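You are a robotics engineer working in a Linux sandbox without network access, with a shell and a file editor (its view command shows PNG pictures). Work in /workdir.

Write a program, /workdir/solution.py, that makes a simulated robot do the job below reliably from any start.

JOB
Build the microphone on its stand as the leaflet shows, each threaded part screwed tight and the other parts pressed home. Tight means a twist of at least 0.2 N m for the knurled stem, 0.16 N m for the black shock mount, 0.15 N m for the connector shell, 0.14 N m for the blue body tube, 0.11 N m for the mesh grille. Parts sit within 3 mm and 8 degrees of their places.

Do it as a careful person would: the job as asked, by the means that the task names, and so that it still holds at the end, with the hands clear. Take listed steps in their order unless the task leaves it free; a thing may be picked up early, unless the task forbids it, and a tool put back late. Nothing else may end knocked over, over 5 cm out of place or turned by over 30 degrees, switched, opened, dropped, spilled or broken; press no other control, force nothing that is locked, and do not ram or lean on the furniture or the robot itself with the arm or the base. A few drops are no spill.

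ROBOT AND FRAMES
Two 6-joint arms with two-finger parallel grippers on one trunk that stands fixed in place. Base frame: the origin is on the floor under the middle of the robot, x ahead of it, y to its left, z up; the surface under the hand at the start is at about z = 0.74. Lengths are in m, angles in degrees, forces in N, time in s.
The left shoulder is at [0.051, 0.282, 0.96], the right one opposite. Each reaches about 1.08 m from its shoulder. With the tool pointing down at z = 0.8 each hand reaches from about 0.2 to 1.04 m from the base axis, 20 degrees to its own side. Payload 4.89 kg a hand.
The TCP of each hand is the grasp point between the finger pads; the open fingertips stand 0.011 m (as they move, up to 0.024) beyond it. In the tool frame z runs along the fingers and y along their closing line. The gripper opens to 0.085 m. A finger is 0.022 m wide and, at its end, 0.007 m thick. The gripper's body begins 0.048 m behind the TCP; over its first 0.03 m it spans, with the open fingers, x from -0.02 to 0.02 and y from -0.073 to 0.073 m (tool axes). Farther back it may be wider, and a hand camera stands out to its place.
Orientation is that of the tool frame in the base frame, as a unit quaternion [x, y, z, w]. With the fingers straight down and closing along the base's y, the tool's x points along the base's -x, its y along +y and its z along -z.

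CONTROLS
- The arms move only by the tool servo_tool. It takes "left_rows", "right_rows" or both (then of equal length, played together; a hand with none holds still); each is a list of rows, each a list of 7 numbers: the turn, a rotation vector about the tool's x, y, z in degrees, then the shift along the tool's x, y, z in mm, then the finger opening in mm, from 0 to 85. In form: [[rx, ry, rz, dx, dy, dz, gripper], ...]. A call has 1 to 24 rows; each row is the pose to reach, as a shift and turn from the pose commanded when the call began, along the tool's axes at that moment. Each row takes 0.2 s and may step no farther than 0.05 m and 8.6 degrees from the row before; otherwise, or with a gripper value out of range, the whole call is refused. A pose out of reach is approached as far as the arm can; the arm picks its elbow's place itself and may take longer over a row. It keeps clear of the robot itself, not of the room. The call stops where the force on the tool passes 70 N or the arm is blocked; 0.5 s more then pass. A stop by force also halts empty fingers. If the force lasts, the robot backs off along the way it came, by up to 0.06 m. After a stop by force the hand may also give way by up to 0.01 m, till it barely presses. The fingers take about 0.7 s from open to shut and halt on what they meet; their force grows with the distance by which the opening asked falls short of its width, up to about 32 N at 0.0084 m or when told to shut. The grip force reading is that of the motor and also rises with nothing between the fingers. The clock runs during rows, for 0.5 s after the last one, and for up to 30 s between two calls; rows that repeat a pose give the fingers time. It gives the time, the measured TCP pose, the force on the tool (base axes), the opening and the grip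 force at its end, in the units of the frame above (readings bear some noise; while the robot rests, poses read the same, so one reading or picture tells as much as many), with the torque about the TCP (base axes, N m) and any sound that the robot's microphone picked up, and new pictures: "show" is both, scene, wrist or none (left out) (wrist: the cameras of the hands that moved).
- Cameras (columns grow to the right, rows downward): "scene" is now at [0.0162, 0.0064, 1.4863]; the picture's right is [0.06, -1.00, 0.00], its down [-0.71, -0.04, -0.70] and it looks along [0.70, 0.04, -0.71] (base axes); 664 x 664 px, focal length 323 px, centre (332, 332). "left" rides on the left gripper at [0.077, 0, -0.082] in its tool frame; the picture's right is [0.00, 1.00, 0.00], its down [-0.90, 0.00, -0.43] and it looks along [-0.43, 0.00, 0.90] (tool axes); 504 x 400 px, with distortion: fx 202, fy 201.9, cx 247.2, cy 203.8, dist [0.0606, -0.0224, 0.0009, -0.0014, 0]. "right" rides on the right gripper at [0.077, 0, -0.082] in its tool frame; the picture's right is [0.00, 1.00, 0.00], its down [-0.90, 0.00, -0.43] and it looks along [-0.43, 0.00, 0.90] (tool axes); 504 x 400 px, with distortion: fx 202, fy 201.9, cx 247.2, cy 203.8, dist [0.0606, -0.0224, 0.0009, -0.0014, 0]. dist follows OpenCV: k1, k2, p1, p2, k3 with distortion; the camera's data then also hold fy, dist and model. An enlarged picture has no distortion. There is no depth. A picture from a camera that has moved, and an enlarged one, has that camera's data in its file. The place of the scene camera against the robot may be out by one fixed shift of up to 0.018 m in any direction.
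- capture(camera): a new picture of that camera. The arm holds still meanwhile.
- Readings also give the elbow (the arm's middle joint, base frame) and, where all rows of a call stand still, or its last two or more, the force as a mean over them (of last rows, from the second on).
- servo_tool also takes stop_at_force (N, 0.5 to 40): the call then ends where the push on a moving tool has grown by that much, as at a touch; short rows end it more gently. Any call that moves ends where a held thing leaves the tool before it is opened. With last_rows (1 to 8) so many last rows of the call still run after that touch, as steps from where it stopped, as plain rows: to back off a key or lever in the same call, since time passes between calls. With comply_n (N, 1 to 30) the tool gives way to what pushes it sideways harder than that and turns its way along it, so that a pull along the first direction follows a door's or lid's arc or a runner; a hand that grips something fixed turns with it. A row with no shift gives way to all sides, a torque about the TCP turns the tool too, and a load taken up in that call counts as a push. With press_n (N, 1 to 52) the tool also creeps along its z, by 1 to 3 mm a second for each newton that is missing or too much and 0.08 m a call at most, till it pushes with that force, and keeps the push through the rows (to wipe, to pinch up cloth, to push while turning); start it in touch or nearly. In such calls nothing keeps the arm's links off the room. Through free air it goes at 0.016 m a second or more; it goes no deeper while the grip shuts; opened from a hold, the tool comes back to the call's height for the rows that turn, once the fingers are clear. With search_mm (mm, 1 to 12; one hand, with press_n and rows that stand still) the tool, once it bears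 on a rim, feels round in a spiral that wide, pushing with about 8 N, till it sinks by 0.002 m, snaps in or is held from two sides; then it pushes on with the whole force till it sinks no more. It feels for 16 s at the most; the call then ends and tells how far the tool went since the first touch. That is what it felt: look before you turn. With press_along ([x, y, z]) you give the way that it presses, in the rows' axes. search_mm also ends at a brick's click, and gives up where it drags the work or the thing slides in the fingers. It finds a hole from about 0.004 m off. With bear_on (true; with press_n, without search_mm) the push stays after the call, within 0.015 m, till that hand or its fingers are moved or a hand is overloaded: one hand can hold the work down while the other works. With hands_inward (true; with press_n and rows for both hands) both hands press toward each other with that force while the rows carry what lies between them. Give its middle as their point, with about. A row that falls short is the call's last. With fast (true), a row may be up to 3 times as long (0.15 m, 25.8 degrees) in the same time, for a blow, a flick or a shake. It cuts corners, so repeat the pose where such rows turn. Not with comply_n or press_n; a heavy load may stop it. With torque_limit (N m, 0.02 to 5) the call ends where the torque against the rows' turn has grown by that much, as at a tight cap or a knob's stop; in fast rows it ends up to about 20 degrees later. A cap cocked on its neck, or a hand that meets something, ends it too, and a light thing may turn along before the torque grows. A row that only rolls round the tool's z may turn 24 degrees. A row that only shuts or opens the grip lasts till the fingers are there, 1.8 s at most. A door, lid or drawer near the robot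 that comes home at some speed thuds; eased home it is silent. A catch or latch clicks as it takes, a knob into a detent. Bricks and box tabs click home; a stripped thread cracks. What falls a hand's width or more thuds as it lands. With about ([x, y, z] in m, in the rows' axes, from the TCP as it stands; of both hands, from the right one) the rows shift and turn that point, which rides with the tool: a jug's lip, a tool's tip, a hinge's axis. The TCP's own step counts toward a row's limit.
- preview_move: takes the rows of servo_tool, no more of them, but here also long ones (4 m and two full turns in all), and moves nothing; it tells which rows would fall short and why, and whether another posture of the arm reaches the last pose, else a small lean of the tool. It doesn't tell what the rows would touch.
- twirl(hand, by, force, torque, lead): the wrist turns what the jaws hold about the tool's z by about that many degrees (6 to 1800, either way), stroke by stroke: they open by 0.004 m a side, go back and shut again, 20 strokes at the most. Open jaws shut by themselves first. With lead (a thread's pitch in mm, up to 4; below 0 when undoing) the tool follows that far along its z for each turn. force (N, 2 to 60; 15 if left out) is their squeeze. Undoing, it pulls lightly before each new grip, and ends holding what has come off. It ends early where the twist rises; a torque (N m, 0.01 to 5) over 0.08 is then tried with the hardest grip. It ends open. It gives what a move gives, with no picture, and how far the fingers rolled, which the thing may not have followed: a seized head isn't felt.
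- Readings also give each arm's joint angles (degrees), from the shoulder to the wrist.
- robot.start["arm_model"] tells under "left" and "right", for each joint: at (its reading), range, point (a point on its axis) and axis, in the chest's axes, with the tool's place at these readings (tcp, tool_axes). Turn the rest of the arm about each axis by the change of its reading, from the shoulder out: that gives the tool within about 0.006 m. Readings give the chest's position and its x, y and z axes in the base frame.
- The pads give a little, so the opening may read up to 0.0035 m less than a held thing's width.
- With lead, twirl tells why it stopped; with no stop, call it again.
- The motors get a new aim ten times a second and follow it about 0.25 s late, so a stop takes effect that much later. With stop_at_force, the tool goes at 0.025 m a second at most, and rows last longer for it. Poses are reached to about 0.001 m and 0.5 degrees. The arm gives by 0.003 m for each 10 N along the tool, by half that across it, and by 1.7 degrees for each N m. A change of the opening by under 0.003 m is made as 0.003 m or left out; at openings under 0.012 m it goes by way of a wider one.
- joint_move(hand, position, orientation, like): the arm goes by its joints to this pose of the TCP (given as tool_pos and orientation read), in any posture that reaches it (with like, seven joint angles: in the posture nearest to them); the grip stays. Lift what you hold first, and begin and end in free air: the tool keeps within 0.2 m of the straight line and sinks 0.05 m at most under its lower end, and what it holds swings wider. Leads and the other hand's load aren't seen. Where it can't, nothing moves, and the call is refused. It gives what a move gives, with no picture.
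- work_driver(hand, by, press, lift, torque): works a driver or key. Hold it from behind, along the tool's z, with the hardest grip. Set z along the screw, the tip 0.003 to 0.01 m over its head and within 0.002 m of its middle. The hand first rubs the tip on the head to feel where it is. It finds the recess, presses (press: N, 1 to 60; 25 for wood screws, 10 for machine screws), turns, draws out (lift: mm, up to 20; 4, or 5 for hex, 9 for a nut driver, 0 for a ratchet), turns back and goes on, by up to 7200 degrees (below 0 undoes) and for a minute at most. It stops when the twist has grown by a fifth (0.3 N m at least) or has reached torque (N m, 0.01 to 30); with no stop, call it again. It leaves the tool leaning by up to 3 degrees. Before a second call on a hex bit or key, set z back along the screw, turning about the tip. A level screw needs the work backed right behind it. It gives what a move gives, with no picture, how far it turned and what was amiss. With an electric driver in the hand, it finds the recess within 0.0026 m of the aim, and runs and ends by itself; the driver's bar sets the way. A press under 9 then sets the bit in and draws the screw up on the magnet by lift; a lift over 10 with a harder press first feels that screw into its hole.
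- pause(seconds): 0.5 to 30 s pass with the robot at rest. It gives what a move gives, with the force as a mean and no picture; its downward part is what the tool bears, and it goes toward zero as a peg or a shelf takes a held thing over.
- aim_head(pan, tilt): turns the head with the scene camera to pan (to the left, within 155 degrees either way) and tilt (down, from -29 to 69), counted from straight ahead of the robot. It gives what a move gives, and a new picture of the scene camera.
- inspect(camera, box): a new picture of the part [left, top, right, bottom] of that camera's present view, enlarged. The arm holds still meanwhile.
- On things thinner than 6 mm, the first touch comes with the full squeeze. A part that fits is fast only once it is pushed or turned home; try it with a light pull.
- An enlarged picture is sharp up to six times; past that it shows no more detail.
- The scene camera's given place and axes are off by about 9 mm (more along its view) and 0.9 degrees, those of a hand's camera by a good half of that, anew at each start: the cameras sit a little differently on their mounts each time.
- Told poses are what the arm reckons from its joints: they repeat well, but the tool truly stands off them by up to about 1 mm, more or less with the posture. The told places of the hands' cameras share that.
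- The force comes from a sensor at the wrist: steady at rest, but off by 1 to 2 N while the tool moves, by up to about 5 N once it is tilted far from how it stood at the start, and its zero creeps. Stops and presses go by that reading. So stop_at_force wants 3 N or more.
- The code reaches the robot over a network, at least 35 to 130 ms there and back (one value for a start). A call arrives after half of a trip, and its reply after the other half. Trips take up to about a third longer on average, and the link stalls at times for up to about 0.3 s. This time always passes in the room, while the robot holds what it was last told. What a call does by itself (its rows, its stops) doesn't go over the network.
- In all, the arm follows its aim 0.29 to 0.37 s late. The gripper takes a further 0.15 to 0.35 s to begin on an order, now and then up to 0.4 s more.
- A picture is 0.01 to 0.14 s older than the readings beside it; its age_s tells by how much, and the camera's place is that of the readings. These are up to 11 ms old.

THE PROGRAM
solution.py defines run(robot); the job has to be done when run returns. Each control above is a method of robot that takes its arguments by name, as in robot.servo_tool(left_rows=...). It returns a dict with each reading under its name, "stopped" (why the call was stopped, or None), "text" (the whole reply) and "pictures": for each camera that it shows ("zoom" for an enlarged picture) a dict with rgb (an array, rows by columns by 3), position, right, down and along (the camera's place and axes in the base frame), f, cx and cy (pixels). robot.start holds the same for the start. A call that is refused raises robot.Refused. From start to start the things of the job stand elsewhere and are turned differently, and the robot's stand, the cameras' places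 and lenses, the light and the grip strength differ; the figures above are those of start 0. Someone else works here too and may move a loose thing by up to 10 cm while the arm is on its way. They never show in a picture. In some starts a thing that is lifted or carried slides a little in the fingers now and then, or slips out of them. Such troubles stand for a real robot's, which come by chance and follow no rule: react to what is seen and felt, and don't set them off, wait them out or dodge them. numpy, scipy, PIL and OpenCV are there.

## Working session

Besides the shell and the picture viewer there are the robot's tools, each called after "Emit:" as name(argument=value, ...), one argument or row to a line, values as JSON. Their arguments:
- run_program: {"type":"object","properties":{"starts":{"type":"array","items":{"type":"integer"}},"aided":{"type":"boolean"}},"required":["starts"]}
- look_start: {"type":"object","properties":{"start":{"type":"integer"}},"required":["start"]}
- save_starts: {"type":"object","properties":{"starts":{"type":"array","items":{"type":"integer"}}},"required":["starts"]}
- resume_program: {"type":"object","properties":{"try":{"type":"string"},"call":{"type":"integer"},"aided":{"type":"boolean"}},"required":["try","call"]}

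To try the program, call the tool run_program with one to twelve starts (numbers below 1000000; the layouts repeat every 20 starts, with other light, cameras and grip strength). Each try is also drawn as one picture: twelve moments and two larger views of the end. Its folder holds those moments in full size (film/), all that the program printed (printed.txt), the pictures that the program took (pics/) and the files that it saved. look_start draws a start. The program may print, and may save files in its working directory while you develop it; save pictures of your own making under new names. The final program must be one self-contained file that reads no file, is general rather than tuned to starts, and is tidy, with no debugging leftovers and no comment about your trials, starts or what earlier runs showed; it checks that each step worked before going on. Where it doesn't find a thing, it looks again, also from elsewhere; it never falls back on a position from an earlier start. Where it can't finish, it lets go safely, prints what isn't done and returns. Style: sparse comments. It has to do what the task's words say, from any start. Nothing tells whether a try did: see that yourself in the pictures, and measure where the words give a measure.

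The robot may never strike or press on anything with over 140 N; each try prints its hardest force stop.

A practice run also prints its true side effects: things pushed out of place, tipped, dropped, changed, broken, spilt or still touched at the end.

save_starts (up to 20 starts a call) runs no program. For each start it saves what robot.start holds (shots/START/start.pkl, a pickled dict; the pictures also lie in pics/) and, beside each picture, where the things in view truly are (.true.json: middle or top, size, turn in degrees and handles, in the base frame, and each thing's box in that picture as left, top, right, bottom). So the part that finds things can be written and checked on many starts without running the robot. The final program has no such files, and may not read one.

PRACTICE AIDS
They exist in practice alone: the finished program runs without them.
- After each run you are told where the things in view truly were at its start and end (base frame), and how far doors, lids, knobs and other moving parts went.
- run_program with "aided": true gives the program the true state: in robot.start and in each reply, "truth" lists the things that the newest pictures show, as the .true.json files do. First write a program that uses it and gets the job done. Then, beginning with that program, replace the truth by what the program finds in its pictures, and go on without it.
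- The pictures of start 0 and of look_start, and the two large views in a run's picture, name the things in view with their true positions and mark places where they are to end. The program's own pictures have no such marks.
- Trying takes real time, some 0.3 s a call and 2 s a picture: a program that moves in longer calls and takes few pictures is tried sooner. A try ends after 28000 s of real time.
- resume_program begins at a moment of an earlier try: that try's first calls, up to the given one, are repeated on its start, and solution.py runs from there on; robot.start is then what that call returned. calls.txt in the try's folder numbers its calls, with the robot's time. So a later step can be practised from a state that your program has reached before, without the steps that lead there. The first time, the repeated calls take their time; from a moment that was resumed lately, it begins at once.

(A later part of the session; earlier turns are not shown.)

```bash
cd /workdir; cat src/f_hand.py src/h_plan.py
```

```text
# ---------------------------------------------------------------- moving a hand

SKIN = 3 * MM


class Hand:
    """One arm: its readings, the pose last commanded, what it holds, and moves that keep clear of the room."""

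    def __init__(self, robot, name, world):
        self.robot, self.name, self.world, self.reply = robot, name, world, robot.start
        self.chain = Chain(robot.start["arm_model"][name], np.array(robot.start["chest position"]))
        self.home = pose(PARKED * self.chain.mirror, DOWN)
        centres, radii = self.chain.balls(self.chain.inverse(self.home)[0])
        self.parked = np.column_stack([np.vstack([centres, apply(self.home, HAND_OUTLINE[:, :3])]),
                                       np.append(radii, HAND_OUTLINE[:, 3])])
        self.eye = Eye()
        self.aim, self.opening = self.pose, min(self.width, WIDEST)
        self.held = self.hold = self.sight = self.other = None

    def read(self, key):
        return np.array(self.reply[f"{self.name}_{key}"])

    @property
    def pose(self):
        return pose(self.read("tool_pos"), Rotation.from_quat(self.read("orientation")).as_matrix())

    @property
    def width(self):
        return float(self.read("width"))

    @property
    def load(self):
        if self.held is None:
            return np.zeros((0, 4))
        return np.column_stack([apply(self.hold, self.held.balls[:, :3]), self.held.balls[:, 3]])

    def clearance(self, T, opening=None, ignore=()):
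        """For each pose the least distance to anything; below zero where it can't be taken."""
        opening = self.opening if opening is None else opening
        q, slack = self.chain.inverse(T)
        room = np.minimum(slack * 0.01, self.world.height(apply(T, finger_corners(opening)), 0.7 * MM).min(axis=-1))
        solids, arm = self.world.solids(ignore), self.other.parked
        for balls, margin in ((hand_balls(opening), 3 * MM), (None, 12 * MM),
                              (np.vstack([finger_balls(opening), self.load]), 0)):
            ok = np.flatnonzero(room > -0.01)
            if len(ok):
                centres, radii = self.chain.balls(q[ok]) if balls is None else (apply(T[ok], balls[:, :3]), balls[:, 3])
                room[ok] = np.minimum(room[ok], self._room(centres, radii + margin, solids, arm))
        return room

    def _room(self, centres, radii, solids, arm):
        room = self.world.height(centres, radii).min(axis=-1)
        low, high = centres.min(axis=1) - radii.max(), centres.max(axis=1) + radii.max()

        def near(point, reach):
            return np.flatnonzero(norm(np.maximum(0, np.maximum(low - point, point - high))) < reach + 0.02)

        for solid in solids:
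            if len(k := near(pos(solid.T), norm(solid.half))):
                room[k] = np.minimum(room[k], (solid.distance(centres[k]) - radii - SKIN).min(axis=-1))
        for ball in arm:
            if len(k := near(ball[:3], ball[3] + 0.01)):
                room[k] = np.minimum(room[k], (norm(centres[k] - ball[:3]) - radii - ball[3] - 0.01).min(axis=-1))
        return np.minimum(room, 0.02)

    def effort(self, T):
        """How far the joints have to turn to reach each pose, in half turns."""
        return np.abs(self.chain.inverse(T)[0] - self.chain.inverse(self.aim)[0]).max(axis=-1) / 180

    def _arc(self, A, B):
        qa, qb = self.chain.inverse(A)[0], self.chain.inverse(B)[0]
        n = int(max(np.abs(qb - qa).max() / 2.5, gap(A, B)[0] / 0.01)) + 1
        path = self.chain.forward(qa + (qb - qa) * np.arange(1, n + 1)[:, None] / n)
        path[-1] = B
        return path

    @staticmethod
    def _line(A, B):
        distance, angle = gap(A, B)
        return between(A, B, int(max(distance / 0.01, angle / 2.5)) + 1)

    def _roll(self, A, B):
        """The straight way with the last joint turning the way round that keeps it off its limits."""
        arc = self._arc(A, B)
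        return pose(pos(between(A, B, len(arc))), rot(arc))

    def _routes(self, A, B):
        yield [self._roll(A, B)]
        top = max(pos(A)[2], pos(B)[2])
        for rise in (0.0, 0.03, 0.06, 0.1, 0.15, 0.22, 0.3):
            for back_a, back_b in ((0, 0), (0.06, 0), (0, 0.06), (0.12, 0.12)):
                a, b = A @ pose([0, 0, -back_a]), B @ pose([0, 0, -back_b])
                a2, b2 = (shifted(T, EZ * max(0, top + rise - pos(T)[2])) for T in (a, b))
                yield [self._line(A, a), self._line(a, a2), self._roll(a2, b2), self._line(b2, b), self._line(b, B)]
        rng = np.random.default_rng(0)
        for _ in range(200):
            a, b = (shifted(T, rng.normal(0, 0.05, 3) + EZ * rng.uniform(0.02, 0.25)) for T in (A, B))
            via = pose((pos(a) + pos(b)) / 2 + rng.normal(0, 0.08, 3) + EZ * 0.1, turn(EZ, rng.uniform(-90, 90)) @ DOWN)
            yield [self._line(A, a), self._arc(a, via), self._arc(via, b), self._line(b, B)]

    def route(self, B):
        """The legs of a free way to B, or None."""
        ends = np.stack([self.aim, B])
        rooms = self.clearance(ends)
        for legs in self._routes(*ends) if rooms[1] > -MM else ():
            path = np.concatenate(legs)
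            wanted = np.full(len(path), 0.014)
            for T, room in zip(ends, rooms):
                distance, angle = gap(path, T)
                wanted = np.minimum(wanted, room - 1.5 * MM + 0.1 * (distance + angle * MM))
            jumps = np.abs(np.diff(self.chain.inverse(np.concatenate([ends[:1], path]))[0], axis=0))
            if jumps.max() < 25 and all(np.all(self.clearance(path[k]) >= wanted[k])
                                        for k in (slice(None, None, 5), slice(None))):
                return legs
        return None

    def park(self):
        if gap(self.aim, self.home)[0] > 0.01:
            self.travel(self.home)

    def travel(self, T, opening=None):
        """Goes to a pose by a free way. Only one hand at a time leaves its parking place."""
        self.other.park()
        self.opening = self.opening if opening is None else opening
        legs = self.route(T)
        if legs is None:
            raise Trouble(f"the {self.name} hand has no free way")
        stride = 3 if self.held else 4
        self.follow([P for leg in legs for P in leg[::-1][::stride][::-1]])

    def line(self, T, step=0.02):
        self.follow(between(self.aim, T, int(gap(self.aim, T)[0] / step) + 1))

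    def follow(self, path):
        """Plays poses in free air, cut into steps that the controller accepts."""
        steps, last = [], self.aim
        for T in path:
            distance, angle = gap(last, T)
            if distance > 1e-5 or angle > 0.01:
                steps += list(between(last, T, int(max(distance / 0.045, angle / 8.2)) + 1))
            last = T
        for i in range(0, len(steps), 20):
            if self.servo(steps[i:i + 20]):
                raise Trouble(f"the {self.name} hand was stopped: {self.reply['stopped']}")

    def servo(self, poses, **options):
        """One call of the controller; tells whether it was stopped."""
        local = inv(self.aim) @ np.array(poses)
        rows = np.column_stack([rotvec(rot(local)), pos(local) / MM, np.full(len(local), self.opening / MM)])
        self.reply = self.robot.servo_tool(**{f"{self.name}_rows": rows.tolist()}, **options)
        stopped = self.reply["stopped"]
        self.aim = self.pose if stopped or "press_n" in options else poses[-1]
        if self.held and stopped and "left the tool" in stopped:
            name, self.held = self.held.name, None
            raise Trouble(f"the {name} slipped out of the fingers")
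        return bool(stopped)

    def rest(self, seconds=0.5):
        self.reply = self.robot.pause(seconds=seconds)

    def settle(self, T):
        """Goes straight to a pose in free air, and takes out the drift between command and reading."""
        self.line(T, 0.01)
        self.rest()
        error = pos(self.pose) - pos(T)
        self.aim = pose(pos(T) + error * (0.5 if norm(error) < MM else 1), rot(self.pose))
        self.servo([T])

    def touch(self, way, step, force=4.0):
        """Shifts by a vector until the tool meets something, and tells whether it did."""
        start, count = self.aim, int(norm(way) / step) + 1
        path = between(start, shifted(start, way), count)
        for i in range(0, count, 24):
            if self.servo(path[i:i + 24], stop_at_force=force):
                if "commanded pose now lies on the row" in self.reply["stopped"]:
                    self.aim = shifted(start, unit(way) * ((pos(self.pose) - pos(start)) @ unit(way)))
                return True
        return False

    def feel(self, T, step, force=5.0):
        """Goes straight to a pose, and tells whether something in the way stopped it twice at one place."""
        last = None
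        for _ in range(4):
            if not self.touch(pos(T) - pos(self.aim), step, force):
                return False
            if last is not None and norm(pos(self.pose) - last) < 1.5 * MM:
                break
            last, step = pos(self.pose), min(step, MM)
        return True

    def press(self, force, rows=7):
        self.servo([self.aim] * rows, press_n=force, press_along=(-EZ @ rot(self.aim)).tolist())

    def grip(self, opening):
        self.opening = float(np.clip(opening, 0, WIDEST))
        self.servo([self.aim])

    def picture(self, point, radius):
        """An enlarged view of a ball round a point."""
        self.rest()
        tool, lens = self.pose, self.robot.start["pictures"][self.name]
        x, y, z = apply(inv(tool @ CAMERA @ self.eye.fix), point[None])[0]
        r2 = (x * x + y * y) / z ** 2
        middle = np.array([x, y]) / z * (1 + lens["dist"][0] * r2 + lens["dist"][1] * r2 ** 2) * lens["f"]
        size = np.array(lens["rgb"].shape[1::-1])
        half = np.clip(lens["f"] * radius / z * (1 + r2 / 2) / size[1], 1 / 12, 1 / 2) * size
        middle = np.clip(middle + [lens["cx"], lens["cy"]], half, size - half)
        reply = self.robot.inspect(camera=self.name, box=np.r_[middle - half, middle + half].astype(int).tolist())
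        return View(reply["pictures"]["zoom"], self.eye, [(piece, tool) for piece in finger_pieces(self.width)])
# ---------------------------------------------------------------- choosing grasps and places

# The ways to hold a part: the line along which the fingers close (None: any way across its axis),
# the width there, and the heights at which they may touch, in mm.
GRIPS = {
    "damper": [(None, 42, (4.6,))],
    "stem": [(None, 26, (14, 21)), (EZ, 38, (19,))],
    "mount": [(None, 55, (26,))],
    "shell": [(None, 48, (20,))],
    "transformer": [(None, 34, (9,))],
    "circuit board": [(EX, 30, (24, 34, 44)), (EY, 2, (43,)), (EZ, 49, (24.5,))],
    "tube": [(None, 47.8, (25, 40, 55, 70))],
    "deck": [(None, 22, (14,)), (None, 44, (7,))],
    "capsule": [(EX, 32, (26,)), (EY, 9, (26,)), (EZ, 42, (21,))],
    "grille": [(None, 50.3, (22, 36, 50, 62)), (EZ, 71.5, (35.75,))],
    "pop screen": [(EY, 11.6, (238,))],
}

# Where on the pad the part may lie: to the side and behind the fingertip in mm, and the cost of that.
PADS = [(0, 14, 0), (0, 8, 0.3), (0, 4, 0.8), (6, 5, 1), (-6, 5, 1), (8.5, 2.5, 1.6), (-8.5, 2.5, 1.6)]
APPROACH = 0.045
STEEPEST = 72
GOOD = 4

Grasp = namedtuple("Grasp", "T width opening cost")
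Move = namedtuple("Move", "cost hand thing grasp goal")


def grasps(thing):
    """Batches of tool poses in the thing's frame that leave it untouched but for the pads, with their costs."""
    for line, width, heights in GRIPS[thing.name]:
        lines = turn(EZ, np.arange(0, 360, 15.0))[:, 0] if line is None else [line, -line]
        R = np.concatenate([swing(EY, y) @ turn(EY, np.arange(0, 360, 10.0)) for y in lines])
        R = R[angle_between(R[:, :, 2] @ rot(thing.T).T, -EZ) < STEEPEST]
        for height in heights:
            for x, depth, cost in PADS:
                T = pose(EZ * height * MM - R @ [x * MM, 0, fingertip(width * MM) - depth * MM], R)
                balls = np.vstack([finger_balls((width + 3) * MM), hand_balls(width * MM)])
                free = (thing.distance(apply(T, balls[:, :3])) - balls[:, 3]).min(axis=-1) > 0.5 * MM
                slant = np.abs(axis_of(thing.T @ T[free], 1)[:, 2])
                yield T[free], width * MM, cost + 4 * slant + abs(height * MM - thing.middle[2]) / 0.03 + (line is EZ)


def passable(hand, poses, width, opening, ignore):
    """Which of the tool poses the hand can go to, grip at and rise from."""
    ok = np.arange(len(poses))
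    for move, gape in ((poses, opening), (poses, width), (poses @ pose([0, 0, -APPROACH]), opening),
                       (poses @ pose([0, 0, -APPROACH / 2]), opening), (shifted(poses, EZ * 0.03), width)):
        if len(ok):
            ok = ok[hand.clearance(move[ok], gape, ignore) > 0]
    return ok


def feasible(hand, thing, batches, ignore=()):
    """The grasps that the hand can take the thing by, the best first."""
    found = []
    for T, width, costs in batches:
        costs = costs + (angle_between(axis_of(thing.T @ T), -EZ) / 45) ** 2 + 0.2 * hand.effort(thing.T @ T)
        left = np.arange(len(T))
        for spare, dearer in ((0.012, 0), (0.006, 1)):
            opening = min(width + spare, WIDEST)
            ok = left[passable(hand, thing.T @ T[left], width, opening, (thing, *ignore))]
            found += [Grasp(T[i], width, opening, costs[i] + dearer) for i in ok]
            left = np.setdiff1d(left, ok)
    return sorted(found, key=lambda grasp: grasp.cost)


def free_spots(world, thing, count=6):
    """Places on the board with room for a hand all round, and near the thing."""
    spots = apply(world.bench.T, grid(*(BOARD_HALF - 0.045 - thing.reach / 2), 0.02))
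    room = np.min([world.distance(spots + EZ * z, (thing,)) - radius
                   for z, radius in ((0.01, 0.045 + thing.reach / 2), (0.1, 0.1), (0.2, 0.14))], axis=0)
    costs = 25 * np.maximum(-room, 0) + norm(spots - thing.centre()) + 0.5 * norm(spots - pos(world.stack.T))
    costs[world.distance(spots + EZ * 0.01, (thing,)) < thing.reach + 0.008] = np.inf
    chosen = []
    while len(chosen) < count and np.isfinite(costs.min()):
        chosen.append(spots[costs.argmin()])
        costs[norm(spots - chosen[-1]) < 0.06] = np.inf
    return chosen


def plan_move(hand, thing, tilt, options):
    """The best way to put the thing down at a free spot, at a tilt, with one of the given grasps."""
    rests = thing.resting(tilt, np.arange(0, 360, 20))
    ranked = []
    for grasp in options:
        T = rests[0] @ grasp.T
        lean = angle_between(axis_of(T), -EZ)
        if lean < STEEPEST and apply(T, finger_corners(grasp.width))[:, 2].min() > 0.7 * MM:
            ranked.append((grasp.cost + (lean / 45) ** 2, grasp))
    ranked.sort(key=lambda entry: entry[0])
    goals = np.array([shifted(rest, spot) for spot in free_spots(hand.world, thing) for rest in rests])
    for cost, grasp in ranked[:10] + ranked[10:130:4] if len(goals) else ():
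        ok = passable(hand, goals @ grasp.T, grasp.width, min(grasp.width + 0.012, WIDEST), (thing,))
        if len(ok):
            turns = np.abs(hand.chain.inverse(goals[ok] @ grasp.T)[0] - hand.chain.inverse(thing.T @ grasp.T)[0])
            costs = ok // len(rests) * 0.3 + turns.max(axis=-1) / 180
            if tilt:
                costs += angle_between(axis_of(goals[ok]), hand.chain.base * hand.chain.mirror - pos(goals[ok])) / 60
            return Move(cost, hand, thing, grasp, goals[ok[costs.argmin()]])
    return None


def best_move(world, thing, lying_cost):
    """The best way to stand a thing up at a free spot, or else to lay it there."""
    moves = []
    for rank, hand in enumerate(world.hands_for(thing.centre())):
        options = feasible(hand, thing, grasps(thing))
        lying = [tilt for tilt in STANCES[thing.name] if abs(tilt - 90) < 10 and thing.tilt > 45]
        for tilt, extra in [(0, 0)] + [(tilt, lying_cost + 3 * thing.moves) for tilt in lying]:
            if move := plan_move(hand, thing, tilt, options):
                moves.append(move._replace(cost=move.cost + extra + 0.5 * rank))
        if any(move.cost < GOOD for move in moves):
            break
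    return min(moves, key=lambda move: move.cost, default=None)


def next_move(world, part):
    """The next move toward having the part stand free: of the part itself, or of another that is in the way."""
    moves = [move for move in [best_move(world, part, 3)] if move]
    if not moves or moves[0].cost > GOOD + 2:
        loose = [thing for thing in world.known((part, world.stack)) if thing.name != "pop screen"]
        near = sorted(loose, key=lambda thing: norm(thing.centre() - part.centre()) - thing.reach)[:3]
        for rank, thing in enumerate(near):
            if norm(thing.centre() - part.centre()) - thing.reach - part.reach < 0.05 + 0.05 * (not moves):
                if move := best_move(world, thing, 0):
                    moves.append(move._replace(cost=move.cost + 4 + 2 * rank + 4 * thing.moves))
    if not moves:
        raise Trouble(f"no hand can get at the {part.name}")
    return min(moves, key=lambda move: move.cost)
```

```bash
cd /workdir; cat src/g_world.py dev/wrap.py
```

```text
# ---------------------------------------------------------------- the bench and what lies on it

TRUNK = [Solid(pose([-0.05, 0, 0.4]), [0.27, 0.6, 0.4]), Solid(pose([-0.08, 0, 1.2]), [0.12, 0.4])]
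SURROUNDINGS = [Solid(pose([0, 0.57, 0.5]), [2, 0.1, 1]), Solid(pose([1.17, 0, 0.5]), [0.1, 2, 1]),
                Solid(pose([-1.03, 0.1, 0]), [0.4, 0.4, 0.12])]
FLAT = [3, 3, FIXED, FIXED, FIXED, 5]
STEP = 4 * MM
LIKELY, SURE = 0.88, 1.12


class World:
    """Keeps the pose of every thing, and finds it out with the cameras."""

    def __init__(self, robot):
        self.robot, self.scene = robot, Eye()
        self.things = {name: Thing(name) for name in STANCES}
        self.bench, self.stack = Thing("bench"), self.things["foot"]
        left, right = self.hands = [Hand(robot, name, self) for name in ("left", "right")]
        left.other, right.other = right, left

    def known(self, ignore=()):
        return [thing for thing in self.things.values() if thing.T is not None and thing not in ignore]

    def missing(self):
        return [thing for thing in self.things.values()
                if thing.T is None and all(hand.held is not thing for hand in self.hands)]

    def placed(self, *ignore):
        return self.bench.placed()[1:] + [piece for thing in self.known(ignore) for piece in thing.placed()]

    def solids(self, ignore=()):
        return (TRUNK + [solid.at(self.bench.T) for solid in SURROUNDINGS + self.bench.solids[1:]]
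                + [solid.at(thing.T) for thing in self.known(ignore) for solid in thing.solids])

    def distance(self, points, ignore=()):
        return np.min([solid.distance(points) for solid in self.solids(ignore)], axis=0)

    def height(self, points, radii=0.0):
        """How far balls stay above the board or the table."""
        local = np.abs((points - pos(self.bench.T)) @ rot(self.bench.T))
        beyond = np.maximum(local[..., 0] - BOARD_HALF[0], local[..., 1] - BOARD_HALF[1])
        return points[..., 2] - radii - np.where(beyond < radii + 4 * MM, BOARD, TABLE)

    def below(self, points):
        return points - np.multiply.outer(self.height(points), EZ)

    def hands_for(self, point):
        return self.hands if point[1] > 0 else self.hands[::-1]

    def begin(self):
        for hand in self.hands:
            hand.follow([shifted(hand.aim, EZ * 0.06), hand.home])
        self.find_bench()
        tiles = self.tiles()
        self.find_in_holder(tiles)
        self.find(tiles, self.stack, STANCES["foot"], self.places(), LIKELY)
        if self.stack.T is None:
            raise Trouble("the foot is not on the bench")
        wide = [self.calibrate(hand) for hand in self.hands]
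        for span in (0.04, 0.02, 0.008, 0.004):
            fit(wide, self.bench, [20, 20, FIXED, FIXED, FIXED, 1.5], span, self.placed()[len(self.bench.pieces) - 1:])
        both = Thing("bench")
        both.T = self.bench.T
        both.add("foot", inv(self.bench.T) @ self.stack.T)
        for span, play in ((0.05, 12), (0.025, 8), (0.008, 5), (0.003, 3)):
            fit(tiles, both, [FIXED] * 6, span, eye_play=[play] * 3 + [play / 10] * 3)
        self.things["pop screen"].T = None
        self.find_rest(tiles)

    def find_bench(self):
        starts = pose([0, 0, BOARD], turn(EZ, np.arange(-114, -65, 2.0)))
        for pan in (None, 0, 20, -20):
            reply = self.robot.capture(camera="scene") if pan is None else self.robot.aim_head(pan=pan, tilt=50)
            view = View(reply["pictures"]["scene"], self.scene)
            if search([view], self.bench, starts, grid(0.35, 0.35, 0.008) + [0.7, 0, 0], 0.008, grain=40) > 0.25:
                for span in (0.015, 0.006):
                    fit([view], self.bench, [15, 15, FIXED, FIXED, FIXED, 2], span, eye_play=[0.1, 0.1, 8, 1, 1, 1])
                return self.learn_mat(view)
        raise Trouble("the work board is not in sight")

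    def learn_mat(self, view):
        points = apply(self.bench.T, grid(*(BOARD_HALF - 0.04), 0.01))
        u, v = view.project(points[view.sees(points, self.placed())]).astype(int).T
        view.eye.mat = np.median(view.rgb[v, u], axis=0)

    def calibrate(self, hand):
        """Learns from views of the foot how a hand's camera truly sits; returns a wide view of the bench."""
        foot, others = self.stack, self.placed(self.stack)
        views = self.look(hand, foot.centre(), 0.135, 4, 0.11, foot) + self.look(hand, foot.centre(), 0.12, 2, 0.22, foot)
        hand.eye.fix, start, places = np.eye(4), foot.T, []
        for view in views[:4]:
            search([view], foot, start[None], grid(0.06, 0.06, STEP), STEP, others, grain=20)
            places.append(pos(foot.T))
        foot.T = pose(np.mean(places, axis=0), rot(start))
        for span in (0.016, 0.008, 0.003, 0.002, 0.001):
            if span == 0.002:
                self.find_socket(views)
            match = fit(views, foot, [8, 8, FIXED, FIXED, FIXED, 2], span, others, eye_play=[4, 4, 5, 0.6, 0.6, 0.6])
        if np.median(match) < 0.3:
            raise Trouble(f"the {hand.name} camera doesn't make out the foot")
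        wide = hand.picture(foot.centre(), 1.0)
        self.learn_mat(wide)
        return wide

    def find_socket(self, views):
        poses = self.stack.T @ pose(R=turn(EZ, np.arange(0, 360, 2.0)))
        choose(views, self.stack, poses, PIECES["foot"][2:], self.placed(self.stack))

    def places(self):
        return self.below(apply(self.bench.T, grid(0.48, 0.285, STEP)))

    def tiles(self):
        """Enlarged views from the head that together cover the bench."""
        for hand in self.hands:
            hand.park()
        whole, tiles = View(self.robot.capture(camera="scene")["pictures"]["scene"], self.scene), []
        for x in (-0.32, 0, 0.32):
            for y in (-0.17, 0.11):
                uv = whole.project(apply(self.bench.T, Box("mat", (420, 350, 60), (x / MM, y / MM, 30)).hull()))
                middle, half = (uv.min(axis=0) + uv.max(axis=0)) / 2, max(np.ptp(uv, axis=0).max() / 2, 55)
                box = np.clip(np.r_[middle - half, middle + half], 0, np.tile(whole.size, 2)).astype(int)
                tiles.append(View(self.robot.inspect(camera="scene", box=box.tolist())["pictures"]["zoom"], self.scene))
        return tiles

    def survey(self):
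        """Finds anew every thing that isn't held; what the head can't see is taken to be where it was."""
        tiles = self.tiles()
        for thing in self.things.values():
            thing.seen_by = None
        for thing in [thing for thing in self.known() if not self.still_there(tiles, thing)]:
            thing.T, thing.hint = None, thing.centre()
        self.find_rest(tiles)

    def still_there(self, tiles, thing):
        view, others, T = facing_view(tiles, thing.centre()), self.placed(thing), thing.T
        if self.on_stack(thing) or view.sees(view.surface(thing, T)[0], others).mean() < 0.4:
            return True
        search([view], thing, T[None], grid(0.006, 0.006, 2 * MM), 2 * MM, others)
        there = self.rating([view], thing, fit([view], thing, FLAT, 2 * MM, others)) > 0.8
        thing.T = T
        return there

    def on_stack(self, thing):
        stack = self.stack
        return thing is not stack and stack.T is not None and stack.distance(pos(inv(stack.T) @ thing.T)) < 0.012 < (
            self.height(pos(thing.T)))

    def find_rest(self, tiles):
        """Finds what is missing; the hands look where the head is unsure, then where it can't see, then all over."""
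        places = self.places()
        local = apply(inv(self.bench.T), places)
        likely = np.where((np.abs(local[:, 0]) < BOARD_HALF[0]) & (local[:, 1] < 0.08), 1.0, 0.05)
        unvisited = np.ones(len(places), bool)
        for count in range(30):
            if count < 10:
                self.find_all(tiles, places[unvisited], SURE)
            if not self.missing():
                return
            if hinted := next((thing for thing in self.missing() if thing.hint is not None), None):
                point, hinted.hint = self.below(hinted.hint), None
            else:
                seen = np.any([self.shown(tile, places) for tile in tiles], axis=0)
                weights = likely * unvisited * np.where(seen, 0.03, 1) * (self.distance(places + EZ * 0.01) > 0.01)
                weights = weights.reshape(-1, len(np.unique(local[:, 0].round(4))))
                point = places[ndimage.gaussian_filter(weights, 0.03 / STEP).argmax()]
            unvisited &= norm(places - point) > 0.03
            try:
                views = self.look(self.hands_for(point)[0], point + EZ * 0.015, 0.13, 1, 0.15)
            except Trouble:
                continue
            self.find_all(views, places, LIKELY)
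            unvisited &= ~self.shown(views[0], places, 0.035)

    def shown(self, view, places, margin=0.015):
        others = self.placed()
        return np.all([view.sees(places + EZ * 0.015 + way * margin, others) for way in (EX, -EX, EY, -EY)], axis=0)

    def find_all(self, views, places, least):
        if self.things["pop screen"] in self.missing():
            self.find_in_holder(views)
        for kinds in (slice(0, 1), slice(1, None)):
            for thing in self.missing():
                if STANCES[thing.name][kinds]:
                    self.find(views, thing, STANCES[thing.name][kinds], places, least)

    def find_in_holder(self, views):
        pop = self.things["pop screen"]
        pop.T = self.bench.T @ pose([*HOLDER * MM, 2 * MM])
        view, others = facing_view(views, pop.centre()), self.placed(pop)
        search([view], pop, pop.T[None], grid(0.016, 0.016, 2 * MM), 2 * MM, others)
        if self.rating([view], pop, fit([view], pop, FLAT, 4 * MM, others)) < 0.6:
            pop.T = None

    def find(self, views, thing, tilts, places, least):
        """Searches the places for a thing, each in the view that shows it best. A weak find is kept as a hint."""
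        others, starts = self.placed(), thing.stances(tilts, 12)
        lift = thing.centre(starts).mean(axis=0)
        places = places[self.distance(places + lift) > 0.35 * np.ptp(thing.hull, axis=0).min()]
        owners = np.abs([view.project(places + lift) / view.size - 0.5 for view in views]).max(axis=-1).argmin(axis=0)
        scores = np.full(len(places), -1.0)
        for k, view in enumerate(views):
            own = np.flatnonzero(owners == k)
            own = own[np.isinf(first_hit(view.blockers + others, pos(view.T), places[own] + lift - pos(view.T))[0])]
            scores[own] = rate(view, thing, starts, places[own], STEP).max(axis=0)
        best, found = LIKELY, None
        for _ in range(8):
            j = scores.argmax()
            if scores[j] < 0.15 or best > 1.3:
                break
            scores[norm(places - places[j]) < 0.012] = -1
            rating = self.locate([views[owners[j]]], thing, tilts, places[j], 0.006)
            rating -= 0.1 * sum(norm(thing.centre() - place) < 0.015 for place in thing.refuted)
            if rating > best:
                best, found = rating, thing.T
        thing.T = found if best >= least else None
        if found is not None:
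            thing.hint = thing.centre(found) if thing.T is None else None

    def locate(self, views, thing, tilts, place, half):
        """Fits a resting thing near a place; returns how well it fits."""
        others = self.placed(thing)
        search(views, thing, thing.stances(tilts, 6), place + grid(half, half, 2 * MM), 2 * MM, others)
        fit(views, thing, FLAT, 3 * MM, others)
        if thing.name in ENDS and abs(thing.tilt - 90) < 20:
            middle, marks = ENDS[thing.name]
            choose(views, thing, [thing.T, thing.T @ pose([0, 0, 2 * middle * MM], turn(EY, 180))], marks, others)
        return self.rating(views, thing, fit(views, thing, FLAT, 1.5 * MM, others))

    def rating(self, views, thing, match):
        """About 0.5 by chance, and over 1 where the thing is plainly at its pose."""
        others = self.placed(thing)
        evidence = np.mean([view.evidence(thing, thing.T, max(2, round(MM / view.pixel(thing.centre()))),
                                          others=view.blockers + others, grain=16) for view in views])
        return evidence + min(np.mean(match), 1.5 * evidence)

    def look(self, hand, point, radius, count=2, distance=0.07, thing=None):
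        """Views of a point from different sides, with the tool as upright and near as may be."""
        leans = [(0, EX)] + [(lean, turn(EZ, bearing)[0]) for lean in (20, 40) for bearing in range(0, 360, 45)]
        R = np.concatenate([turn(axis, lean) @ turn(EZ, np.arange(0, 360, 30.0)) @ DOWN for lean, axis in leans])
        aims = [(x, 0, distance + more) for x in (0, 0.06) for more in (0, 0.035, 0.08, 0.14)]
        poses = np.concatenate([pose(point - R @ aim, R) for aim in aims])
        costs = np.repeat([10 * x + 12 * (z - distance) for x, _, z in aims], len(R))
        costs = costs + angle_between(axis_of(poses), -EZ) / 15
        eyes, others = pos(poses @ CAMERA), self.placed(thing)
        for offset in 0.3 * min(radius, 0.05) * np.array([EX, -EX, EY, -EY]):
            costs += first_hit(others, point + offset, eyes - point - offset)[0] < 1
        if thing is not None:
            costs += 4 * (first_hit(thing.placed(), point, eyes - point)[0] < 1) * (thing.distance(
                apply(inv(thing.T), point[None]))[0] > 0)
        views, hand.opening = [], WIDEST
        for _ in range(count):
            total = costs + 0.3 * hand.effort(poses)
            for view in views:
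                total += 3 * np.exp(-(angle_between(eyes - point, pos(view.T) - point) / 32) ** 2)
            T = next((T for T in free_poses(hand, poses[np.argsort(total)], 0.012) if hand.route(T)), None)
            if T is None:
                raise Trouble(f"the {hand.name} hand has no place to look from")
            hand.travel(T)
            views.append(hand.picture(point, radius))
        return views

    def sight(self, hand, thing):
        """Measures a loose part from close by."""
        before, centre, tilt = thing.T, thing.centre(), thing.tilt
        views = self.look(hand, centre, thing.reach + 0.02, 2, 0.05 + centre[2] - BOARD, thing)
        stances = sorted(STANCES[thing.name], key=lambda stance: abs(stance - tilt))
        for tilts in (stances[:1], stances):
            rating = self.locate(views, thing, tilts, self.below(centre), 0.018)
            resting = thing.T
            for span in (6 * MM, 3 * MM, 1.5 * MM):
                match = fit(views, thing, [3, 3, 3, 6, 6, 3], span, self.placed(thing))
            leaning = self.rating(views, thing, match)
            if leaning < rating + 0.08 or angle_between(axis_of(resting), axis_of(thing.T)) < 3:
                thing.T = resting
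            if max(rating, leaning) > 0.7:
                thing.seen_by = hand
                return
        thing.T = before
        thing.lose()

    def sight_foot(self, hand):
        """Measures where the foot stands and how it is turned."""
        foot = pos(self.stack.T) + EZ * 0.02
        views = self.look(hand, foot, 0.11, 2, 0.09 + 0.5 * self.stack.hull[:, 2].max())
        self.sight_stack(hand, views, 0.014)
        self.find_socket(views)
        fit(views, self.stack, FLAT, 2 * MM, self.placed(self.stack))

    def sight_stack(self, hand, views, half=0.008):
        stack, others = self.stack, self.placed(self.stack)
        search(views, stack, stack.T[None], grid(half, half, 2 * MM), 2 * MM, others, grain=30)
        for span in (3 * MM, 1.5 * MM):
            match = fit(views, stack, [3, 3, FIXED, FIXED, FIXED, 1], span, others)
        if np.mean(match) < 0.25:
            stack.lose()
        stack.seen_by = hand


def facing_view(views, point):
    return min(views, key=lambda view: np.abs(view.project(point) / view.size - 0.5).max())


def free_poses(hand, poses, room):
    for i in range(0, len(poses), 100):
        yield from poses[i:i + 100][hand.clearance(poses[i:i + 100]) > room]
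"""Development wrapper: logs what the job does, against the truth where aided."""
import sys,os,time,pickle,functools,traceback; sys.path.insert(0,'/workdir/dev')
import full
from full import *
from mock import named
from vt import draw
np.set_printoptions(precision=2,suppress=True,linewidth=220)
S=type('S',(),dict(n=0,truth={},t=0,depth=0,job=None,pic=0,verbose=False,stop=None))
LOG=open('log.txt','w')
def say(*a): print('%4d %5.0f'%(S.n,S.t),*a,flush=True,file=LOG)
class Spy:
    def __init__(s,robot): s._r=robot; s.start=robot.start; s.Refused=robot.Refused
    def __getattr__(s,k):
        def f(**kw):
            r=getattr(s._r,k)(**kw); S.n+=1; S.t=r.get('t',S.t)
            if 'truth' in r and r.get('pictures'): S.truth.update(named(r['truth']))
            extra=[l[:90] for l in r['text'].split('\n') if l.startswith(('heard','fingers rolled','sound'))]
            h=kw.get('hand') or ('left' if 'left_rows' in kw else 'right')
            if extra or k=='twirl' or 'press_n' in kw or 'torque_limit' in kw or (S.verbose and k=='servo_tool'):
                say(' .',k[:5],{a:b for a,b in kw.items() if a in('press_n','torque_limit')} or '',extra or '',(r['stopped'] or '')[:18],'z%.1f'%((r[h+'_tool_pos'][2]-BOARD)/MM),'F',r[h+'_force'],'tz',r[h+'_wrist_torque'][2],'j6',r[h+'_joint angles'][6],'w%.1f'%(r[h+'_width']/MM))
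            return r
        return f
def err(th,T=None):
    T=th.T if T is None else T
    t=S.truth.get(th.name)
    if T is None: return 'lost'
    if not t: return ''
    c=pos(T) if th.name=='foot' else th.centre(T); d=(c-t['centre'])/MM
    if th.name=='foot': return 'err %s yaw %.1f'%(d[:2],wrap(heading(axis_of(T,0))-t['yaw']))
    return 'err %s tilt %.0f/%.0f'%(d,angle_between(axis_of(T),EZ),t['tilt'])+(' yaw %.1f'%wrap(heading(axis_of(T,0))-t['yaw'],180) if th.name in('transformer','circuit board','capsule','pop screen') else '')
def hook(cls,name,before=None,after=None):
    f=getattr(cls,name)
    @functools.wraps(f)
    def g(*a,**k):
        if before: before(*a,**k)
        try: r=f(*a,**k)
        except Trouble as e: say('!! in',name,e) if not hasattr(e,'told') else 0; e.told=1; raise
        if after: after(r,*a,**k)
        return r
    setattr(cls,name,g)
last={}
def _fit(r,views,thing,*a,**k): last['fit']=(r,views,thing,thing.T)
hook(full,'fit',after=_fit)
def shot(tag):
    r,views,th,T=last['fit']; keep=th.T; th.T=T
    cv2.imwrite('o%04d_%s.jpg'%(S.n,tag.replace(' ','')),np.hstack([draw(v,[th]) for v in views])[...,::-1]); th.T=keep
    return 'm%s'%r
def _rating(r,*a,**k): last['rating']=last.get('rating',[])[-3:]+[r]
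hook(World,'rating',after=_rating)
hook(World,'calibrate',after=lambda r,w,h:say('calibrated',h.name,pos(h.eye.fix)/MM,rotvec(rot(h.eye.fix)),shot('cal'),err(w.stack),'mat',h.eye.mat))
hook(World,'find_rest',after=lambda r,w,t:[say('  ',th.name,err(th)) for th in w.things.values() if th.T is None or th.name in S.truth and th.name!='foot' and norm((th.centre()-S.truth[th.name]['centre'])[:2])>.004] and 0 or say('surveyed; missing',[t.name for t in w.missing()]))
def _find(r,w,views,th,tilts,places,least):
    if th.T is not None or th.hint is not None:
        b=max(last.pop('loc',[0]))
        if b>LIKELY and (b<1.2 or len(views)==1): say('  find',th.name,len(views),'%.2f'%b,err(th) if th.T is not None else 'hint %s'%th.hint)
    last['loc']=[0]
hook(World,'find',after=_find)
hook(World,'locate',after=lambda r,*a:last.update(loc=last.get('loc',[])+[r]))
hook(World,'sight',after=lambda r,w,h,th:say('sight',h.name,th.name,shot('sight'+th.name),np.array(last['rating'][-2:]),err(th)))
hook(World,'sight_stack',after=lambda r,w,h,*a:say('stack',h.name,shot('stack'),err(w.stack)))
hook(World,'sight_foot',after=lambda r,w,h,*a:say('foot',h.name,err(w.stack)))
hook(Job,'sight_upright',after=lambda r,j,h,th:say('upright',th.name,shot('up'+th.name),err(th),'over seat',np.array(j.over_seat(j.todo[0],th.T))/MM))
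def _save(j,joint):
    say('=====',joint.name,'cpu %.0f'%time.process_time()); w=j.world; hs=w.hands; keep=(j.robot,w.robot,[h.reply for h in hs])
    j.robot=w.robot=None
    for h in hs: h.robot=None; h.reply={k:v for k,v in h.reply.items() if k!='pictures'}
    pickle.dump(j,open('job_%s_%d.pkl'%(joint.name.replace(' ',''),S.n),'wb'))
    j.robot=w.robot=keep[0]
    for h in hs: h.robot=keep[0]
    if S.stop==joint.name: raise SystemExit
hook(Job,'insist',before=_save)
hook(Job,'shift',before=lambda j,m:say('shift',m.thing.name,m.hand.name,'cost %.1f'%m.cost,'lean %.0f->%.0f'%(angle_between(axis_of(m.thing.T@m.grasp.T),-EZ),angle_between(axis_of(m.goal@m.grasp.T),-EZ)),'tilt %.0f'%angle_between(axis_of(m.goal),EZ),'w%.0f'%(m.grasp.width/MM),'to',pos(m.goal)[:2]))
hook(Job,'take',after=lambda r,j,h,p,g:say('took',p.name,'w%.1f'%(h.width/MM),'f',h.read('finger_force'),'hold off plan',pos(h.hold)/MM-pos(inv(g.T))/MM))
def _held(r,j,h,b):
    seen=r[0]; last['fit']=(*last['fit'][:3],h.pose@seen); m=shot('hold'); p=h.held
    say('  hold',m,'gain %.2f'%r[1],'d',(p.centre(seen)-p.centre(b))/MM,'r %.1f'%rotvec(rot(seen)@rot(b).T)[1],err(p,h.pose@h.hold))
hook(Job,'see_hold',after=_held)
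hook(Job,'check_hold',after=lambda r,j,h:r and say('SLID',r,err(h.held,h.pose@h.hold)))
hook(Job,'check_stack',after=lambda r,j,h:say('  hover',shot('hover'),(pos(last['fit'][3])-pos(j.world.stack.T))/MM))
hook(Job,'see_blade',before=lambda j,h:last.update(hold=h.hold),after=lambda r,j,h:say('  blade',shot('blade'),(pos(h.hold)-pos(last['hold']))/MM))
def _touch(r,h,way,step,force=4):
    if force==3.5 and h.held: j=S.job; say('  hop',(pos(h.pose@h.hold)-pos(j.seat(j.todo[0],j.todo[0].rim)))/MM,'S' if r else '',h.read('force'))
hook(Hand,'touch',after=_touch)
def run(robot,resume=None,stop=None,verbose=False):
    spy=Spy(robot); S.stop,S.verbose=stop,verbose
    if resume:
        import glob; f=glob.glob('/workdir/runs/%s*/job_%s_*.pkl'%resume)[0]; S.n=int(f[:-4].split('_')[-1])
        st=pickle.load(open('/workdir/shots/0/start.pkl','rb')); spy.start={**st,**robot.start,'pictures':st['pictures']}
        j=pickle.load(open(f,'rb')); j.robot=j.world.robot=spy
        for h in j.world.hands: h.robot=spy
        j.world.begin=lambda:0
        class Fake(Job):
            def __new__(c,r): return j
        S.job=j; del j.world.begin; World.begin=lambda s:0; full.Job=Fake
    else: hook(Job,'do',before=lambda j:setattr(S,'job',j))
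    try: full.run(spy)
    except SystemExit: pass
    except Exception: traceback.print_exc(file=sys.stdout)
    say('end cpu %.0f'%time.process_time()); print('left:',[j.name for j in S.job.todo],S.n,'calls')
```

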